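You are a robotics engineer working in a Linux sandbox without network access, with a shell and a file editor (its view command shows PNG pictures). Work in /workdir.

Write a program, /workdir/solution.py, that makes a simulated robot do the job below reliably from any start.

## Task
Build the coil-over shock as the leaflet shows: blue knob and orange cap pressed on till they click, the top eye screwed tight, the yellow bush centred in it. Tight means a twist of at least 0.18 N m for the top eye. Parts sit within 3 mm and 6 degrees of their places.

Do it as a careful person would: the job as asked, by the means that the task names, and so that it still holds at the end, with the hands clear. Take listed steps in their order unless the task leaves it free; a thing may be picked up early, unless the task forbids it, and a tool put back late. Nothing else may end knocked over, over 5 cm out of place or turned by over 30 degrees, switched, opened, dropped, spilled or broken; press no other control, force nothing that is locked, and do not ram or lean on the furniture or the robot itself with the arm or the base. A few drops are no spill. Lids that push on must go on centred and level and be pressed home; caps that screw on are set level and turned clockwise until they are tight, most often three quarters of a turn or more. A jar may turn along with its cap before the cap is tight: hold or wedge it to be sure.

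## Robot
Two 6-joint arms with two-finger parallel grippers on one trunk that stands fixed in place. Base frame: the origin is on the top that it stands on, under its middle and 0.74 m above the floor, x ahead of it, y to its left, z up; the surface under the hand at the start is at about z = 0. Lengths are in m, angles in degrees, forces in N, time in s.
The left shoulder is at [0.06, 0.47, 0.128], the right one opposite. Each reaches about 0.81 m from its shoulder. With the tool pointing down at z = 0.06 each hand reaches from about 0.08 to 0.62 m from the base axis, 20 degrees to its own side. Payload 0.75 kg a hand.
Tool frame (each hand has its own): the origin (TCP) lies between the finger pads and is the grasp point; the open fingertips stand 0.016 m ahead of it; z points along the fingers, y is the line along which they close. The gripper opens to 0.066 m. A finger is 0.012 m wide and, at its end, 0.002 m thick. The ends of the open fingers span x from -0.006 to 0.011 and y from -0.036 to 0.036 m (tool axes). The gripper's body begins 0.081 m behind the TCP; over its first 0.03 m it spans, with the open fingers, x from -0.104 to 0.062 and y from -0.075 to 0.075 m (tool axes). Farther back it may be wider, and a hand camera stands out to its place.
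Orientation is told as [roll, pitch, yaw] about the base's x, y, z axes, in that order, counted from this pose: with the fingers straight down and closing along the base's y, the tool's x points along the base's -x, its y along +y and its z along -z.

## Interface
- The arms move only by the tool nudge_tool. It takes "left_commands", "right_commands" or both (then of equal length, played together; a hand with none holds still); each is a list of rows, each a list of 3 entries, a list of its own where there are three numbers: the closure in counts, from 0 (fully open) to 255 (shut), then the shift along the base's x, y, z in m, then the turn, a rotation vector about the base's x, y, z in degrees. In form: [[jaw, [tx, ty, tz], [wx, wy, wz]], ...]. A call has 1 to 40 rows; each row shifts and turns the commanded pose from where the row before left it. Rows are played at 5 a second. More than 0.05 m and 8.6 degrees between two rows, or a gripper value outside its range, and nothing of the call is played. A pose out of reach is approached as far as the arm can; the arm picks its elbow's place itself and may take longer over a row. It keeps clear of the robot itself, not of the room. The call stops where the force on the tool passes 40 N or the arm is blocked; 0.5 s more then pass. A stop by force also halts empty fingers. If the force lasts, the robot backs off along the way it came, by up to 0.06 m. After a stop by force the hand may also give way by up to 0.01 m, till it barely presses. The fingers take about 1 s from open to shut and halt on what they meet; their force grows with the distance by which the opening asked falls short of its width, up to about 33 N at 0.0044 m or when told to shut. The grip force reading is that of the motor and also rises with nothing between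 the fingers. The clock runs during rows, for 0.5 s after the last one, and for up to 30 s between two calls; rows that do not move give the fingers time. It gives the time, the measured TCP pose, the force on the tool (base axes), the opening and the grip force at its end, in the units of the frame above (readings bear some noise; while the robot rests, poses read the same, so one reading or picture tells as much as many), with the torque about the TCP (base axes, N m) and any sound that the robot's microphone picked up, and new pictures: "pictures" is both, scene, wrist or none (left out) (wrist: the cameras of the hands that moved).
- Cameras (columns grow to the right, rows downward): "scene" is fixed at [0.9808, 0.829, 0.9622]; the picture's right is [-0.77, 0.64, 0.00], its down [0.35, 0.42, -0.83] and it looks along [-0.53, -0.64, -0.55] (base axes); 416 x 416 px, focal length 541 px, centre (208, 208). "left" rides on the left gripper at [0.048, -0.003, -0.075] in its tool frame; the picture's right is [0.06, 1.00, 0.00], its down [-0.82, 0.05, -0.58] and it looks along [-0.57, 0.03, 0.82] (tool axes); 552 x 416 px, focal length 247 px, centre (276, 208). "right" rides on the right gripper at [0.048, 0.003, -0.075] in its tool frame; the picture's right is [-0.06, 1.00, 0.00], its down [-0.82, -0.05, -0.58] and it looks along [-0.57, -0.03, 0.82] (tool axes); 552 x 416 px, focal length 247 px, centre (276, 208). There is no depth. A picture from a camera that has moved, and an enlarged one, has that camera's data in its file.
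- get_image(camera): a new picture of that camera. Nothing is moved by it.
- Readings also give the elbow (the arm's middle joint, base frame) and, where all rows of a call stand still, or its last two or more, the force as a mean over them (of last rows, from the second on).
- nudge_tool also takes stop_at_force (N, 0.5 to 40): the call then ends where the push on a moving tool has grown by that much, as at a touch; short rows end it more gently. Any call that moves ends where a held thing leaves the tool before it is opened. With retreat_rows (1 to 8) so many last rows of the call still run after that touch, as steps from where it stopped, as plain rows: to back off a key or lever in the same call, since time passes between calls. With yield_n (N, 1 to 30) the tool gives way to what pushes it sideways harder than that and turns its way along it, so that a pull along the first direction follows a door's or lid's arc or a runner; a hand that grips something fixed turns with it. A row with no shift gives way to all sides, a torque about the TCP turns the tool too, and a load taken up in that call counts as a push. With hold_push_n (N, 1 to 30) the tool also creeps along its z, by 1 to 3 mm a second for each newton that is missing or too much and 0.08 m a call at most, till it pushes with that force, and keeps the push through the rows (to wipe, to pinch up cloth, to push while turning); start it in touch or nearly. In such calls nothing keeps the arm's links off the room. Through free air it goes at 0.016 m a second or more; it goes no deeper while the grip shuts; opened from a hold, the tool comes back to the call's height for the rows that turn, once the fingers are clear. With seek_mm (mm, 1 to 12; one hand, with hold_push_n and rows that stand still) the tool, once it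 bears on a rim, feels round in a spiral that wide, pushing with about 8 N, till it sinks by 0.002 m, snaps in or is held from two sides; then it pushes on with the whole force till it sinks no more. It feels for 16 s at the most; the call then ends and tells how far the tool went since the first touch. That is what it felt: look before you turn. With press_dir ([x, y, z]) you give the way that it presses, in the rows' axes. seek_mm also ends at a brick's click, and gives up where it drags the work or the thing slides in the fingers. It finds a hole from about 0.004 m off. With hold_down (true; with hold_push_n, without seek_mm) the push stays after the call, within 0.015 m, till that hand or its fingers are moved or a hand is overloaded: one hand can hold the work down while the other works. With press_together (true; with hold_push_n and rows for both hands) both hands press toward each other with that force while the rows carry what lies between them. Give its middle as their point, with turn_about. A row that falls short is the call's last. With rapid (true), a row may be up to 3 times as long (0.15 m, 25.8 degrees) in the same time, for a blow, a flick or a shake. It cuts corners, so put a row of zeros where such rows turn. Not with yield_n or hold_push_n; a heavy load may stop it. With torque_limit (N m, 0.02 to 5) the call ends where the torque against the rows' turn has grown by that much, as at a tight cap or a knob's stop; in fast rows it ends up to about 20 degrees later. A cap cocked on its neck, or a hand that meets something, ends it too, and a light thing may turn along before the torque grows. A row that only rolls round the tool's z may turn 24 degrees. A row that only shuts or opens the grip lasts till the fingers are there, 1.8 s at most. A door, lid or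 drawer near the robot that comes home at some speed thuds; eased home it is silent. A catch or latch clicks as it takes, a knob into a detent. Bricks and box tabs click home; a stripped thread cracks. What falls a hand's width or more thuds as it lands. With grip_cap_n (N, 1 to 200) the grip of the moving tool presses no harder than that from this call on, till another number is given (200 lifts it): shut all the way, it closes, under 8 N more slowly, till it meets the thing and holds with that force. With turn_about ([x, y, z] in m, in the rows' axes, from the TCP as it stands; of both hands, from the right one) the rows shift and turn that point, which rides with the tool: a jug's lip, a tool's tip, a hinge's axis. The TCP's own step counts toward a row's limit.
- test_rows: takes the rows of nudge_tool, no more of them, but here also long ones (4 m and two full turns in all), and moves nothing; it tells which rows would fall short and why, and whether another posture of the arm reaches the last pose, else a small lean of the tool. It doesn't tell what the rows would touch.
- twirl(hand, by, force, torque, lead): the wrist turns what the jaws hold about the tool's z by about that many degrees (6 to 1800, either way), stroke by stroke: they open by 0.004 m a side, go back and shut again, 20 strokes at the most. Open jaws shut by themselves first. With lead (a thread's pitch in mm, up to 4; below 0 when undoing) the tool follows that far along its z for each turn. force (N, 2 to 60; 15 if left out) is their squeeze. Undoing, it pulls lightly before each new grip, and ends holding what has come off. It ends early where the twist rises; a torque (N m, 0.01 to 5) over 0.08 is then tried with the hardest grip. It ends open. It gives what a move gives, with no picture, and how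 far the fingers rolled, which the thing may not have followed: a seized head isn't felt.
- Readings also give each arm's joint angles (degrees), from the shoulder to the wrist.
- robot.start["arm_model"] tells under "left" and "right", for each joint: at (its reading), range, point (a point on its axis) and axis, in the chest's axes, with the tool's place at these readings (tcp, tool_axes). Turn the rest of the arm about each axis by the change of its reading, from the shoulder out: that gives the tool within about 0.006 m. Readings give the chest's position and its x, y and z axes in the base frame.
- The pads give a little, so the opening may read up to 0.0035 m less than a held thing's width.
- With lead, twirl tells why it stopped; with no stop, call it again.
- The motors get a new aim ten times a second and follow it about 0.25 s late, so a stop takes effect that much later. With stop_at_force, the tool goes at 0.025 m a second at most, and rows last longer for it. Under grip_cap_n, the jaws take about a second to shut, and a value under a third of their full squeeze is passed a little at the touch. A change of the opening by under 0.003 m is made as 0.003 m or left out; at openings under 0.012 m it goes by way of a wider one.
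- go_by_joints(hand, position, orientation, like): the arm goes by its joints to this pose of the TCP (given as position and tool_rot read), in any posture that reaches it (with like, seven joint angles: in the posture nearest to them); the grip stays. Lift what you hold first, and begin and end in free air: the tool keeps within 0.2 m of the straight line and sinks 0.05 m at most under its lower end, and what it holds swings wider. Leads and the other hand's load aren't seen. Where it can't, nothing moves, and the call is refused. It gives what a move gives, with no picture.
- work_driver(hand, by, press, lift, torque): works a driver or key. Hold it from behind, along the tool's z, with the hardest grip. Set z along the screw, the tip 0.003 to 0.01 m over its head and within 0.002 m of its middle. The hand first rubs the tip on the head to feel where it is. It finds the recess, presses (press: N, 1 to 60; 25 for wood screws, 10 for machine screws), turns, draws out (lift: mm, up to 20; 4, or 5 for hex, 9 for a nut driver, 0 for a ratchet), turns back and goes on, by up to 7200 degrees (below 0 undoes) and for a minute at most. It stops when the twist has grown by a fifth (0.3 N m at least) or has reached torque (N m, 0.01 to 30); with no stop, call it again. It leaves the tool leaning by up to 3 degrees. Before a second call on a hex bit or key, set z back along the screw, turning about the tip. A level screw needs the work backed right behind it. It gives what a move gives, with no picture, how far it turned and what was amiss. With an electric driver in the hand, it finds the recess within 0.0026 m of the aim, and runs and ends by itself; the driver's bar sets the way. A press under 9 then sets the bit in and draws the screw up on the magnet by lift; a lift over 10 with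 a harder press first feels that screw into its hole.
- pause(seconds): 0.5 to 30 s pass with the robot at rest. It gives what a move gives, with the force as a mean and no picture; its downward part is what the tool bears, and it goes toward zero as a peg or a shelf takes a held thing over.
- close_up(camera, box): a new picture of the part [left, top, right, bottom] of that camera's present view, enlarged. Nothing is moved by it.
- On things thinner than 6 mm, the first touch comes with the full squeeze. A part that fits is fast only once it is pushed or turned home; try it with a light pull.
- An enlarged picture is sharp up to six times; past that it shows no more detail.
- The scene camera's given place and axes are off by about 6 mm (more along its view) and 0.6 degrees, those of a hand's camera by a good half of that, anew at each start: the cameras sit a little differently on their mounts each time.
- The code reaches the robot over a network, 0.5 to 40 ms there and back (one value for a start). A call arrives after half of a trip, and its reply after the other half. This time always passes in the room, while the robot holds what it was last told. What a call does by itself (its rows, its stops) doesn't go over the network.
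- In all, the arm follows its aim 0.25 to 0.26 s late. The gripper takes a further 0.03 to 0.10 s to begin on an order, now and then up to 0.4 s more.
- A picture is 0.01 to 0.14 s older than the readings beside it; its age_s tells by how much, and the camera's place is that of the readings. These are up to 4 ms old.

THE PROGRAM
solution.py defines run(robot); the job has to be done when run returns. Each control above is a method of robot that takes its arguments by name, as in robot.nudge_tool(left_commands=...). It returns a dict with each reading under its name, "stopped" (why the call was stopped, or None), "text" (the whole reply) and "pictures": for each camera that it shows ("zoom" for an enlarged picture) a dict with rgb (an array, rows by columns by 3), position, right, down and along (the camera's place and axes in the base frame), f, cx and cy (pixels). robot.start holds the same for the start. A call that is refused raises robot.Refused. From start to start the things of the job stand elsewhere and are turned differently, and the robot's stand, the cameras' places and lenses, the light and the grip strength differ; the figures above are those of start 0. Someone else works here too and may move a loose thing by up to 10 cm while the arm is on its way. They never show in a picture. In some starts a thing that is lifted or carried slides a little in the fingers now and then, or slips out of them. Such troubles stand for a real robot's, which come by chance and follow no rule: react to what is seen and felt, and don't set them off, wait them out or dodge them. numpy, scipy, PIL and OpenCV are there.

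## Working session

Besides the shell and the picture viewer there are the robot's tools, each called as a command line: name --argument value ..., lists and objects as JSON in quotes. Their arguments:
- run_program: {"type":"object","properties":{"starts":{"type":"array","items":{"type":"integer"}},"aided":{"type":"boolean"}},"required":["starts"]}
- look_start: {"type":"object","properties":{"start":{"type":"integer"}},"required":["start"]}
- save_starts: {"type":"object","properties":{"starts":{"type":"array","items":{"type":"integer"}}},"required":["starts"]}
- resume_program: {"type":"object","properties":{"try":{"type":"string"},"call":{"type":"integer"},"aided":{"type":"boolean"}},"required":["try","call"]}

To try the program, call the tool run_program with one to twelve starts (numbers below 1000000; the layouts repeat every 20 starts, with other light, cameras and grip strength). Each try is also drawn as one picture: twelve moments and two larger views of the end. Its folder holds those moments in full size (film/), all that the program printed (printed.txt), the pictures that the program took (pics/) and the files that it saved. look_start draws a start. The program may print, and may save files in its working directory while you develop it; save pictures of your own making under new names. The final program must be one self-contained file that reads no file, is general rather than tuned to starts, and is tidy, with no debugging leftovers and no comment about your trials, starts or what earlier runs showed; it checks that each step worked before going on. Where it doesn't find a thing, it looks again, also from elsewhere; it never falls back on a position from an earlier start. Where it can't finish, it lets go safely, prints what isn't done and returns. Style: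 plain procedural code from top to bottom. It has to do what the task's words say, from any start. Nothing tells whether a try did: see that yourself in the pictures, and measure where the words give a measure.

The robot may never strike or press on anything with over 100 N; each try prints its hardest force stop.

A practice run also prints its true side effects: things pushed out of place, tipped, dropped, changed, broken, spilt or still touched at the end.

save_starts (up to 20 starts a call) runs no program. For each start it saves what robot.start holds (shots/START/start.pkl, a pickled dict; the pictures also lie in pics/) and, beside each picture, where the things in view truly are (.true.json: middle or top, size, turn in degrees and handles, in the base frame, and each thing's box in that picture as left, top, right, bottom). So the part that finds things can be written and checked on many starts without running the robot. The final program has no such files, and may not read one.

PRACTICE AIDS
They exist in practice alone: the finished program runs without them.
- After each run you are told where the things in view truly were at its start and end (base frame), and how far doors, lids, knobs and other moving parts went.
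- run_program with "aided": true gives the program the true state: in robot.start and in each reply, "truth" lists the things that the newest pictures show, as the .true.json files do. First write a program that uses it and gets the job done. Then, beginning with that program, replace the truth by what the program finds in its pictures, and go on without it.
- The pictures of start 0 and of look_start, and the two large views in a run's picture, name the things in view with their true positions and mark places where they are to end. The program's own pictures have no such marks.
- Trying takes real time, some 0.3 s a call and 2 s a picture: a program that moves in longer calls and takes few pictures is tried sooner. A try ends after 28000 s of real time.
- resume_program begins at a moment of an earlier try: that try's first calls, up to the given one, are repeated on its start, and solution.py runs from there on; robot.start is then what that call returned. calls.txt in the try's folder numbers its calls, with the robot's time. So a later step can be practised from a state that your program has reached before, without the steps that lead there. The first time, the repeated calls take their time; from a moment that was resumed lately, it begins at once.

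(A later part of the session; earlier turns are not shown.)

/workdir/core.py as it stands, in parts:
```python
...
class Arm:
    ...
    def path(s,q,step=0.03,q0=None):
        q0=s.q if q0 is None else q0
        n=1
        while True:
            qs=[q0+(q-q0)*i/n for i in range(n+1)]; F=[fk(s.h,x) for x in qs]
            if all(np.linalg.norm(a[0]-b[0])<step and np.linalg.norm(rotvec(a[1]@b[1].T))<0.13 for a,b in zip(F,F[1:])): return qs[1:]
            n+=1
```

run_program --starts '[111,112,113,115,117,118,119,126,136,154]'

```text
start 111: the program ran to its end; ended at 915 s after 679 calls; force stops 0; side effects: none; picture: runs/056_start111/film.png
truly, at the start (base frame, m): preload ring middle [0.029, 0.271, 0.006], turned -119.0 degrees; thrust seat middle [0.264, -0.255, 0.027], turned -72.0 degrees; helper spring middle [0.18, 0.141, 0.014], turned -81.0 degrees; spring coupler middle [0.022, -0.32, 0.009], turned -85.0 degrees; travel packer middle [0.192, -0.279, 0.025], turned -72.0 degrees; bump cone middle [0.041, 0.192, 0.015], turned -121.0 degrees; main spring middle [0.287, 0.143, 0.051], turned -81.0 degrees; top perch middle [0.272, 0.239, 0.007], turned -69.0 degrees; eye bush middle [0.234, -0.37, 0.032], turned -72.0 degrees; body cap middle [0.018, -0.171, 0.006], turned -107.0 degrees; top eye middle [0.31, -0.345, 0.046], turned -72.0 degrees; adjuster knob middle [0.146, 0.199, 0.008], turned -84.0 degrees; spring board middle [0.251, -0.312, 0.014], turned -72.0 degrees; leaflet middle [0.485, -0.046, 0.133], turned -90.0 degrees
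truly, at the end (base frame, m): preload ring middle [0.17, -0.01, 0.088], turned 153.0 degrees; thrust seat middle [0.17, -0.01, 0.098], turned 100.0 degrees; helper spring middle [0.17, -0.011, 0.112], turned -86.0 degrees; spring coupler middle [0.17, -0.01, 0.13], turned 127.0 degrees; travel packer middle [0.17, -0.01, 0.18], turned 77.0 degrees; bump cone middle [0.17, -0.01, 0.197], turned 21.0 degrees; main spring middle [0.17, -0.009, 0.185], turned -99.0 degrees; top perch middle [0.17, -0.01, 0.237], turned -102.0 degrees; eye bush middle [0.171, -0.009, 0.274], turned -23.0 degrees; body cap middle [0.17, -0.01, 0.171], turned 3.0 degrees; top eye middle [0.17, -0.01, 0.267], turned -23.0 degrees; adjuster knob middle [0.17, -0.095, 0.13], turned -91.0 degrees; spring board middle [0.252, -0.312, 0.014], turned -72.0 degrees
The shock is built.

start 112: the program ran to its end; ended at 914 s after 658 calls; force stops 0; side effects: none; picture: runs/056_start112/film.png
truly, at the start (base frame, m): preload ring middle [0.072, 0.275, 0.006], turned -105.0 degrees; thrust seat middle [0.295, -0.229, 0.027], turned -88.0 degrees; helper spring middle [0.266, 0.096, 0.014], turned -120.0 degrees; spring coupler middle [0.058, -0.335, 0.009], turned -66.0 degrees; travel packer middle [0.219, -0.232, 0.025], turned -88.0 degrees; bump cone middle [0.224, 0.295, 0.015], turned -87.0 degrees; main spring middle [0.279, 0.207, 0.051], turned -96.0 degrees; top perch middle [0.125, 0.158, 0.007], turned -96.0 degrees; eye bush middle [0.233, -0.331, 0.032], turned -88.0 degrees; body cap middle [0.078, -0.255, 0.006], turned -127.0 degrees; top eye middle [0.313, -0.328, 0.046], turned -88.0 degrees; adjuster knob middle [0.158, 0.066, 0.008],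 turned -92.0 degrees; spring board middle [0.266, -0.28, 0.014], turned -88.0 degrees; leaflet middle [0.503, -0.007, 0.133], turned -94.0 degrees
truly, at the end (base frame, m): preload ring middle [0.17, -0.01, 0.088], turned 144.0 degrees; thrust seat middle [0.17, -0.01, 0.098], turned 76.0 degrees; helper spring middle [0.17, -0.011, 0.112], turned 180.0 degrees; spring coupler middle [0.17, -0.01, 0.13], turned -80.0 degrees; travel packer middle [0.17, -0.01, 0.18], turned -69.0 degrees; bump cone middle [0.17, -0.01, 0.197], turned 172.0 degrees; main spring middle [0.17, -0.011, 0.185], turned -118.0 degrees; top perch middle [0.17, -0.01, 0.237], turned -94.0 degrees; eye bush middle [0.17, -0.009, 0.274], turned -25.0 degrees; body cap middle [0.17, -0.01, 0.171], turned 96.0 degrees; top eye middle [0.17, -0.01, 0.267], turned -24.0 degrees; adjuster knob middle [0.17, -0.095, 0.13], turned -19.0 degrees; spring board middle [0.266, -0.28, 0.014], turned -88.0 degrees
The shock is built.

start 113: the program ran to its end; ended at 871 s after 634 calls; force stops 0; side effects: none; picture: runs/056_start113/film.png
truly, at the start (base frame, m): preload ring middle [0.004, 0.305, 0.006], turned -82.0 degrees; thrust seat middle [0.238, -0.229, 0.027], turned -117.0 degrees; helper spring middle [0.107, 0.158, 0.014], turned -84.0 degrees; spring coupler middle [0.017, -0.331, 0.009], turned -105.0 degrees; travel packer middle [0.171, -0.195, 0.025], turned -117.0 degrees; bump cone middle [0.208, 0.346, 0.015], turned -93.0 degrees; main spring middle [0.198, 0.212, 0.051], turned -89.0 degrees; eye bush middle [0.135, -0.289, 0.032], turned -117.0 degrees; body cap middle [0.003, -0.096, 0.006], turned -116.0 degrees; top eye middle [0.206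, -0.325, 0.046], turned -117.0 degrees; adjuster knob middle [-0.032, 0.21, 0.008], turned -118.0 degrees; leaflet middle [0.442, -0.043, 0.133], turned -85.0 degrees; spring board middle [0.189, -0.26, 0.014], turned -117.0 degrees
truly, at the end (base frame, m): preload ring middle [0.12, 0.04, 0.088], turned 73.0 degrees; thrust seat middle [0.12, 0.04, 0.098], turned 16.0 degrees; helper spring middle [0.12, 0.039, 0.112], turned -170.0 degrees; spring coupler middle [0.12, 0.04, 0.13], turned 104.0 degrees; travel packer middle [0.12, 0.04, 0.18], turned -105.0 degrees; bump cone middle [0.12, 0.04, 0.197], turned -17.0 degrees; main spring middle [0.12, 0.041, 0.185], turned -111.0 degrees; top perch middle [0.12, 0.04, 0.237], turned -163.0 degrees; eye bush middle [0.12, 0.041, 0.274], turned -32.0 degrees; body cap middle [0.12, 0.04, 0.171], turned -133.0 degrees; top eye middle [0.12, 0.04, 0.267], turned -31.0 degrees; adjuster knob middle [0.12, -0.045, 0.13], turned 121.0 degrees; spring board middle [0.189, -0.261, 0.014], turned -117.0 degrees
The shock is built.

start 115: the program ran to its end; ended at 949 s after 692 calls; force stops 0; side effects: none; picture: runs/056_start115/film.png
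truly, at the start (base frame, m): preload ring middle [0.047, 0.227, 0.006], turned -86.0 degrees; thrust seat middle [0.24, -0.263, 0.027], turned -74.0 degrees; helper spring middle [0.224, 0.101, 0.014], turned -85.0 degrees; spring coupler middle [0.036, -0.323, 0.009], turned -58.0 degrees; travel packer middle [0.167, -0.284, 0.025], turned -74.0 degrees; bump cone middle [0.121, 0.327, 0.015], turned -100.0 degrees; main spring middle [0.228, 0.263, 0.051], turned -92.0 degrees; top perch middle [0.145, 0.225, 0.007], turned -63.0 degrees; eye bush middle [0.205, -0.377, 0.032], turned -74.0 degrees; body cap middle [0.073, -0.186, 0.006], turned -76.0 degrees; top eye middle [0.282, -0.354, 0.046], turned -74.0 degrees; adjuster knob middle [0.125, 0.129, 0.008], turned -124.0 degrees; leaflet middle [0.411, 0.064, 0.133], turned -85.0 degrees; spring board middle [0.225, -0.319, 0.014], turned -74.0 degrees
truly, at the end (base frame, m): preload ring middle [0.17, -0.01, 0.088], turned 51.0 degrees; thrust seat middle [0.17, -0.01, 0.098], turned 97.0 degrees; helper spring middle [0.171, -0.011, 0.112], turned -6.0 degrees; spring coupler middle [0.17, -0.01, 0.13], turned 164.0 degrees; travel packer middle [0.17, -0.01, 0.18], turned 167.0 degrees; bump cone middle [0.17, -0.01, 0.197], turned 125.0 degrees; main spring middle [0.17, -0.01, 0.185], turned -113.0 degrees; top perch middle [0.17, -0.01, 0.237], turned -72.0 degrees; eye bush middle [0.171, -0.01, 0.274], turned -65.0 degrees; body cap middle [0.17, -0.01, 0.171], turned 45.0 degrees; top eye middle [0.17, -0.01, 0.267], turned -66.0 degrees; adjuster knob middle [0.17, -0.095, 0.13], turned -130.0 degrees; spring board middle [0.225, -0.32, 0.014], turned -73.0 degrees
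The shock is built.

start 117: the program ran to its end; ended at 837 s after 607 calls; force stops 0; side effects: none; picture: runs/056_start117/film.png
truly, at the start (base frame, m): preload ring middle [0.295, -0.327, 0.006], turned 116.0 degrees; thrust seat middle [0.006, 0.163, 0.027], turned 91.0 degrees; helper spring middle [0.184, -0.213, 0.014], turned 99.0 degrees; spring coupler middle [0.233, 0.247, 0.009], turned 97.0 degrees; travel packer middle [0.082, 0.165, 0.025], turned 91.0 degrees; bump cone middle [0.24, -0.403, 0.015], turned 105.0 degrees; main spring middle [0.017, -0.327, 0.051], turned 65.0 degrees; top perch middle [0.136, -0.329, 0.007], turned 72.0 degrees; eye bush middle [0.069, 0.264, 0.032], turned 91.0 degrees; body cap middle [0.331, 0.056, 0.006], turned 97.0 degrees; top eye middle [-0.011, 0.263, 0.046], turned 91.0 degrees; adjuster knob middle [0.222, -0.117, 0.008], turned 105.0 degrees
truly, at the end (base frame, m): preload ring middle [0.13, -0.09, 0.088], turned 16.0 degrees; thrust seat middle [0.13, -0.09, 0.098], turned -137.0 degrees; helper spring middle [0.129, -0.09, 0.112], turned -17.0 degrees; spring coupler middle [0.13, -0.09, 0.13], turned -64.0 degrees; travel packer middle [0.13, -0.09, 0.18], turned 97.0 degrees; bump cone middle [0.13, -0.09, 0.197], turned 27.0 degrees; main spring middle [0.131, -0.091, 0.185], turned -112.0 degrees; top perch middle [0.13, -0.09, 0.237], turned -52.0 degrees; eye bush middle [0.13, -0.091, 0.274], turned -4.0 degrees; body cap middle [0.13, -0.09, 0.171], turned 71.0 degrees; top eye middle [0.13, -0.09, 0.267], turned 177.0 degrees; adjuster knob middle [0.13, -0.005, 0.13], turned 148.0 degrees
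The shock is built.

start 118: the program ran to its end; ended at 978 s after 704 calls; force stops 0; side effects: none; picture: runs/056_start118/film.png
truly, at the start (base frame, m): preload ring middle [0.033, 0.303, 0.006], turned -90.0 degrees; thrust seat middle [0.291, -0.2, 0.027], turned -94.0 degrees; helper spring middle [0.114, 0.188, 0.014], turned -93.0 degrees; spring coupler middle [0.106, -0.335, 0.009], turned -107.0 degrees; travel packer middle [0.215, -0.194, 0.025], turned -94.0 degrees; bump cone middle [0.267, 0.348, 0.015], turned -80.0 degrees; main spring middle [0.232, 0.19, 0.051], turned -121.0 degrees; top perch middle [0.186, 0.3, 0.007], turned -87.0 degrees; eye bush middle [0.219, -0.295, 0.032], turned -94.0 degrees; top eye middle [0.299, -0.301, 0.046], turned -94.0 degrees; adjuster knob middle [0.057, 0.086, 0.008], turned -97.0 degrees; leaflet middle [0.491, -0.051, 0.133], turned -91.0 degrees; spring board middle [0.258, -0.248, 0.014], turned -94.0 degrees
truly, at the end (base frame, m): preload ring middle [0.17, 0.04, 0.088], turned 23.0 degrees; thrust seat middle [0.17, 0.04, 0.098], turned 78.0 degrees; helper spring middle [0.17, 0.039, 0.112], turned 156.0 degrees; spring coupler middle [0.17, 0.04, 0.13], turned -164.0 degrees; travel packer middle [0.17, 0.04, 0.18], turned -79.0 degrees; bump cone middle [0.17, 0.04, 0.197], turned 96.0 degrees; main spring middle [0.169, 0.041, 0.185], turned -145.0 degrees; top perch middle [0.17, 0.04, 0.237], turned -153.0 degrees; eye bush middle [0.171, 0.04, 0.274], turned -127.0 degrees; body cap middle [0.17, 0.04, 0.171], turned -115.0 degrees; top eye middle [0.17, 0.04, 0.267], turned 53.0 degrees; adjuster knob middle [0.17, -0.045, 0.13], turned -142.0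 degrees; spring board middle [0.258, -0.248, 0.014], turned -94.0 degrees
The helper has slipped out of the fingers; looking for it.
The shock is built.

start 119: the program ran to its end; ended at 929 s after 676 calls; force stops 0; side effects: none; picture: runs/056_start119/film.png
truly, at the start (base frame, m): preload ring middle [0.14, 0.188, 0.006], turned -127.0 degrees; thrust seat middle [0.268, -0.251, 0.027], turned -89.0 degrees; helper spring middle [0.275, 0.007, 0.014], turned -101.0 degrees; spring coupler middle [0.032, -0.316, 0.009], turned -99.0 degrees; travel packer middle [0.192, -0.252, 0.025], turned -89.0 degrees; bump cone middle [0.063, 0.308, 0.015], turned -76.0 degrees; main spring middle [0.296, 0.098, 0.051], turned -120.0 degrees; top perch middle [0.23, 0.24, 0.007], turned -100.0 degrees; eye bush middle [0.205, -0.352, 0.032], turned -89.0 degrees; body cap middle [0.05, -0.188, 0.006], turned -55.0 degrees; top eye middle [0.285, -0.35, 0.046], turned -89.0 degrees; adjuster knob middle [0.144, 0.069, 0.008], turned -97.0 degrees; spring board middle [0.239, -0.301, 0.014], turned -89.0 degrees; leaflet middle [0.489, -0.021, 0.133], turned -98.0 degrees
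truly, at the end (base frame, m): preload ring middle [0.17, -0.01, 0.088], turned 124.0 degrees; thrust seat middle [0.17, -0.01, 0.098], turned 67.0 degrees; helper spring middle [0.171, -0.01, 0.112], turned -170.0 degrees; spring coupler middle [0.17, -0.01, 0.13], turned 113.0 degrees; bump cone middle [0.17, -0.01, 0.197], turned 61.0 degrees; main spring middle [0.171, -0.011, 0.185], turned -137.0 degrees; top perch middle [0.17, -0.01, 0.237], turned -122.0 degrees; eye bush middle [0.17, -0.009, 0.274], turned 157.0 degrees; body cap middle [0.17, -0.01, 0.171], turned 66.0 degrees; top eye middle [0.17, -0.01, 0.267], turned 156.0 degrees; adjuster knob middle [0.17, -0.095, 0.13], turned -11.0 degrees; spring board middle [0.239, -0.302, 0.014], turned -89.0 degrees
The shock is built.

start 126: the program ran to its end; ended at 830 s after 585 calls; force stops 0; side effects: none; picture: runs/056_start126/film.png
truly, at the start (base frame, m): preload ring middle [0.288, -0.312, 0.006], turned 60.0 degrees; thrust seat middle [0.049, 0.158, 0.027], turned 114.0 degrees; helper spring middle [0.055, -0.193, 0.014], turned 50.0 degrees; spring coupler middle [0.276, 0.256, 0.009], turned 67.0 degrees; travel packer middle [0.119, 0.188, 0.025], turned 114.0 degrees; bump cone middle [0.22, -0.41, 0.015], turned 60.0 degrees; main spring middle [0.027, -0.287, 0.051], turned 79.0 degrees; top perch middle [0.142, -0.224, 0.007], turned 104.0 degrees; eye bush middle [0.068, 0.275, 0.032], turned 114.0 degrees; body cap middle [0.25, 0.173, 0.006], turned 96.0 degrees; top eye middle [-0.005, 0.243, 0.046], turned 114.0 degrees; adjuster knob middle [0.262, -0.186, 0.008], turned 123.0 degrees
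truly, at the end (base frame, m): preload ring middle [0.13, -0.09, 0.088], turned -25.0 degrees; thrust seat middle [0.13, -0.09, 0.098], turned 9.0 degrees; helper spring middle [0.131, -0.09, 0.112], turned 158.0 degrees; spring coupler middle [0.13, -0.09, 0.13], turned -106.0 degrees; travel packer middle [0.13, -0.09, 0.18], turned 109.0 degrees; bump cone middle [0.13, -0.09, 0.197], turned -95.0 degrees; main spring middle [0.13, -0.09, 0.185], turned -17.0 degrees; top perch middle [0.13, -0.09, 0.237], turned 106.0 degrees; eye bush middle [0.131, -0.09, 0.274], turned -93.0 degrees; body cap middle [0.13, -0.09, 0.171], turned 70.0 degrees; top eye middle [0.13, -0.09, 0.267], turned -93.0 degrees; adjuster knob middle [0.13, -0.005, 0.13], turned 108.0 degrees
The shock is built.

start 136: the program ran to its end; ended at 898 s after 656 calls; force stops 0; side effects: none; picture: runs/056_start136/film.png
truly, at the start (base frame, m): preload ring middle [0.204, -0.348, 0.006], turned 83.0 degrees; thrust seat middle [0.016, 0.187, 0.027], turned 98.0 degrees; helper spring middle [0.224, -0.179, 0.014], turned 95.0 degrees; spring coupler middle [0.312, 0.197, 0.009], turned 101.0 degrees; travel packer middle [0.091, 0.198, 0.025], turned 98.0 degrees; bump cone middle [0.088, -0.344, 0.015], turned 97.0 degrees; main spring middle [0.061, -0.242, 0.051], turned 104.0 degrees; top perch middle [0.163, -0.267, 0.007], turned 79.0 degrees; eye bush middle [0.067, 0.295, 0.032], turned 98.0 degrees; body cap middle [0.307, 0.108, 0.006], turned 77.0 degrees; top eye middle [-0.013, 0.284, 0.046], turned 98.0 degrees; adjuster knob middle [0.309, -0.174, 0.008], turned 68.0 degrees
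truly, at the end (base frame, m): preload ring middle [0.13, -0.09, 0.088], turned -108.0 degrees; thrust seat middle [0.13, -0.09, 0.098], turned -29.0 degrees; helper spring middle [0.129, -0.089, 0.112], turned -39.0 degrees; spring coupler middle [0.13, -0.09, 0.13], turned 62.0 degrees; travel packer middle [0.13, -0.09, 0.18], turned 96.0 degrees; bump cone middle [0.13, -0.09, 0.197], turned 121.0 degrees; main spring middle [0.13, -0.091, 0.185], turned 98.0 degrees; top perch middle [0.13, -0.09, 0.237], turned 170.0 degrees; eye bush middle [0.13, -0.091, 0.274], turned -3.0 degrees; body cap middle [0.13, -0.09, 0.171], turned 49.0 degrees; top eye middle [0.13, -0.09, 0.267], turned 177.0 degrees; adjuster knob middle [0.13, -0.005, 0.13], turned 64.0 degrees
The shock is built.

start 154: the program ran to its end; ended at 890 s after 659 calls; force stops 0; side effects: none; picture: runs/056_start154/film.png
truly, at the start (base frame, m): preload ring middle [0.319, -0.246, 0.006], turned 81.0 degrees; thrust seat middle [0.018, 0.132, 0.027], turned 97.0 degrees; helper spring middle [0.17, -0.237, 0.014], turned 95.0 degrees; spring coupler middle [0.24, 0.246, 0.009], turned 111.0 degrees; travel packer middle [0.093, 0.141, 0.025], turned 97.0 degrees; bump cone middle [0.181, -0.41, 0.015], turned 109.0 degrees; main spring middle [0.023, -0.204, 0.051], turned 66.0 degrees; top perch middle [0.14, -0.328, 0.007], turned 57.0 degrees; eye bush middle [0.07, 0.239, 0.032], turned 97.0 degrees; body cap middle [0.281, 0.096, 0.006], turned 66.0 degrees; top eye middle [-0.009, 0.229, 0.046], turned 97.0 degrees; adjuster knob middle [0.229, -0.203, 0.008], turned 113.0 degrees
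truly, at the end (base frame, m): preload ring middle [0.13, -0.09, 0.088], turned 103.0 degrees; thrust seat middle [0.13, -0.09, 0.098], turned -164.0 degrees; helper spring middle [0.13, -0.09, 0.112], turned -22.0 degrees; spring coupler middle [0.13, -0.09, 0.13], turned -152.0 degrees; travel packer middle [0.13, -0.09, 0.18], turned 95.0 degrees; bump cone middle [0.13, -0.09, 0.197], turned 165.0 degrees; main spring middle [0.13, -0.09, 0.185], turned 46.0 degrees; top perch middle [0.13, -0.09, 0.237], turned -144.0 degrees; eye bush middle [0.13, -0.09, 0.274], turned -6.0 degrees; body cap middle [0.13, -0.09, 0.171], turned 39.0 degrees; top eye middle [0.13, -0.09, 0.267], turned 175.0 degrees; adjuster knob middle [0.13, -0.005, 0.13], turned 121.0 degrees
The shock is built.
```

```bash
cd /workdir; cmp solution.py old/final_053.py && cmp solution.py runs/056_start154/solution.py && echo identical; python3 -m py_compile solution.py && wc -l solution.py; grep -n -i "trial\|debug\|earlier\|truth\|todo\|start [0-9]\|open(\|print(" solution.py; grep -n "#" solution.py | grep -v "# ---" | cut -c1-130; python3 - <<'EOF'
import glob,os,cv2,numpy as np
ims=[]
for d in sorted(glob.glob('runs/053_start*')+glob.glob('runs/056_start*')):
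    z=sorted(glob.glob(d+'/pics/*_zoom.png'),key=lambda f:int(os.path.basename(f).split('_')[0]))[-1]
    im=cv2.resize(cv2.imread(z)[90:350,78:338],(280,280),interpolation=cv2.INTER_CUBIC); cv2.putText(im,d.split('start')[1],(4,20),0,0.7,(0,255,255),2); ims.append(im)
cv2.imwrite('tmp/ends.png',np.vstack([np.hstack(ims[i:i+5]) for i in range(0,20,5)]))
EOF
```

```text
identical
2287 solution.py
2201:    print('The', name, 'has slipped out of the fingers; looking for it.')
2285:        print('Had to stop:', trouble)
2287:    print('Not done: ' + ', '.join(w['to do']) if w['to do'] else 'The shock is built.')
24:# Geometry
108:# Shapes
181:# A peg fills the foot of the seat's bore.
185:# Parts that aren't round: a round stand-in to search with, and the yaws in which they can stand.
191:# Parts that are alike at both ends, and those that can't stand on their edge.
195:# For each part, in the leaflet's order: the arm that mounts it and the tilt of the fingers. Then,
196:# in millimetres: its radius and height, its width in the grip, the height of the fingertips above
197:# its foot, and the radius of the peg on which it is kept; and the levels of its foot where its way
198:# gets narrow, where it rests unforced, and when it is home.
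215:# Where the pegs stand on their board, and the board's half sizes.
220:# The bush goes on end first: this end stands for its foot.
287:# Fitting shapes to pictures
586:# The arms' geometry and its errors
598:# The errors that are estimated: for each arm its joints' zeros, its base's shift and lean, the
599:# give of elbow and wrist, and the camera's mount; then the scene camera, the jig's place, and
600:# how the part that is held sits in the fingers.
732:# Moving the soft arms, and looking
929:# Keeping clear: routes and grasps
1294:# Finding the jig and the parts
1656:# Taking parts, and setting them down
1659:SOFT_GRIP = 6  # N, under which the cone stays round
1800:# Mounting the parts
1803:# How parts are pushed home: the fingers' tilts to the part's axis, their opening, its length.
1806:BUSH_PLAY = 0.9 * MM  # by which the bush lies below the middle of the eye
2067:# Screwing the eye tight
2071:TIGHT = 0.4  # N m as read, of which the wrist's friction takes about 0.1
2182:# The job
```

View /workdir/tmp/ends.png

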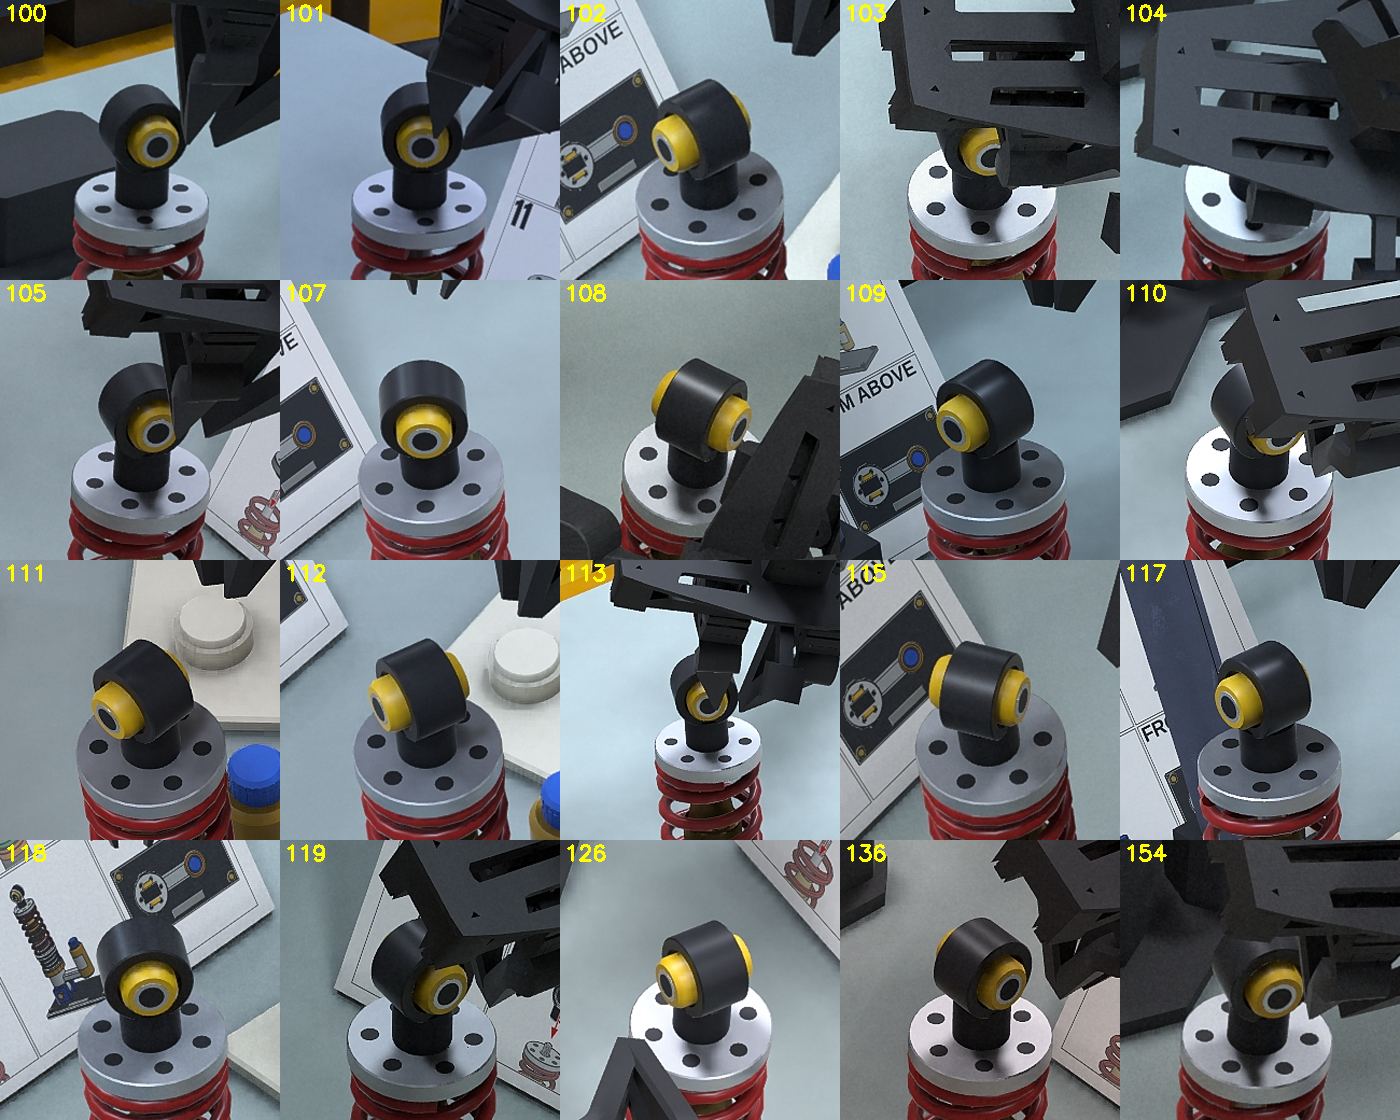

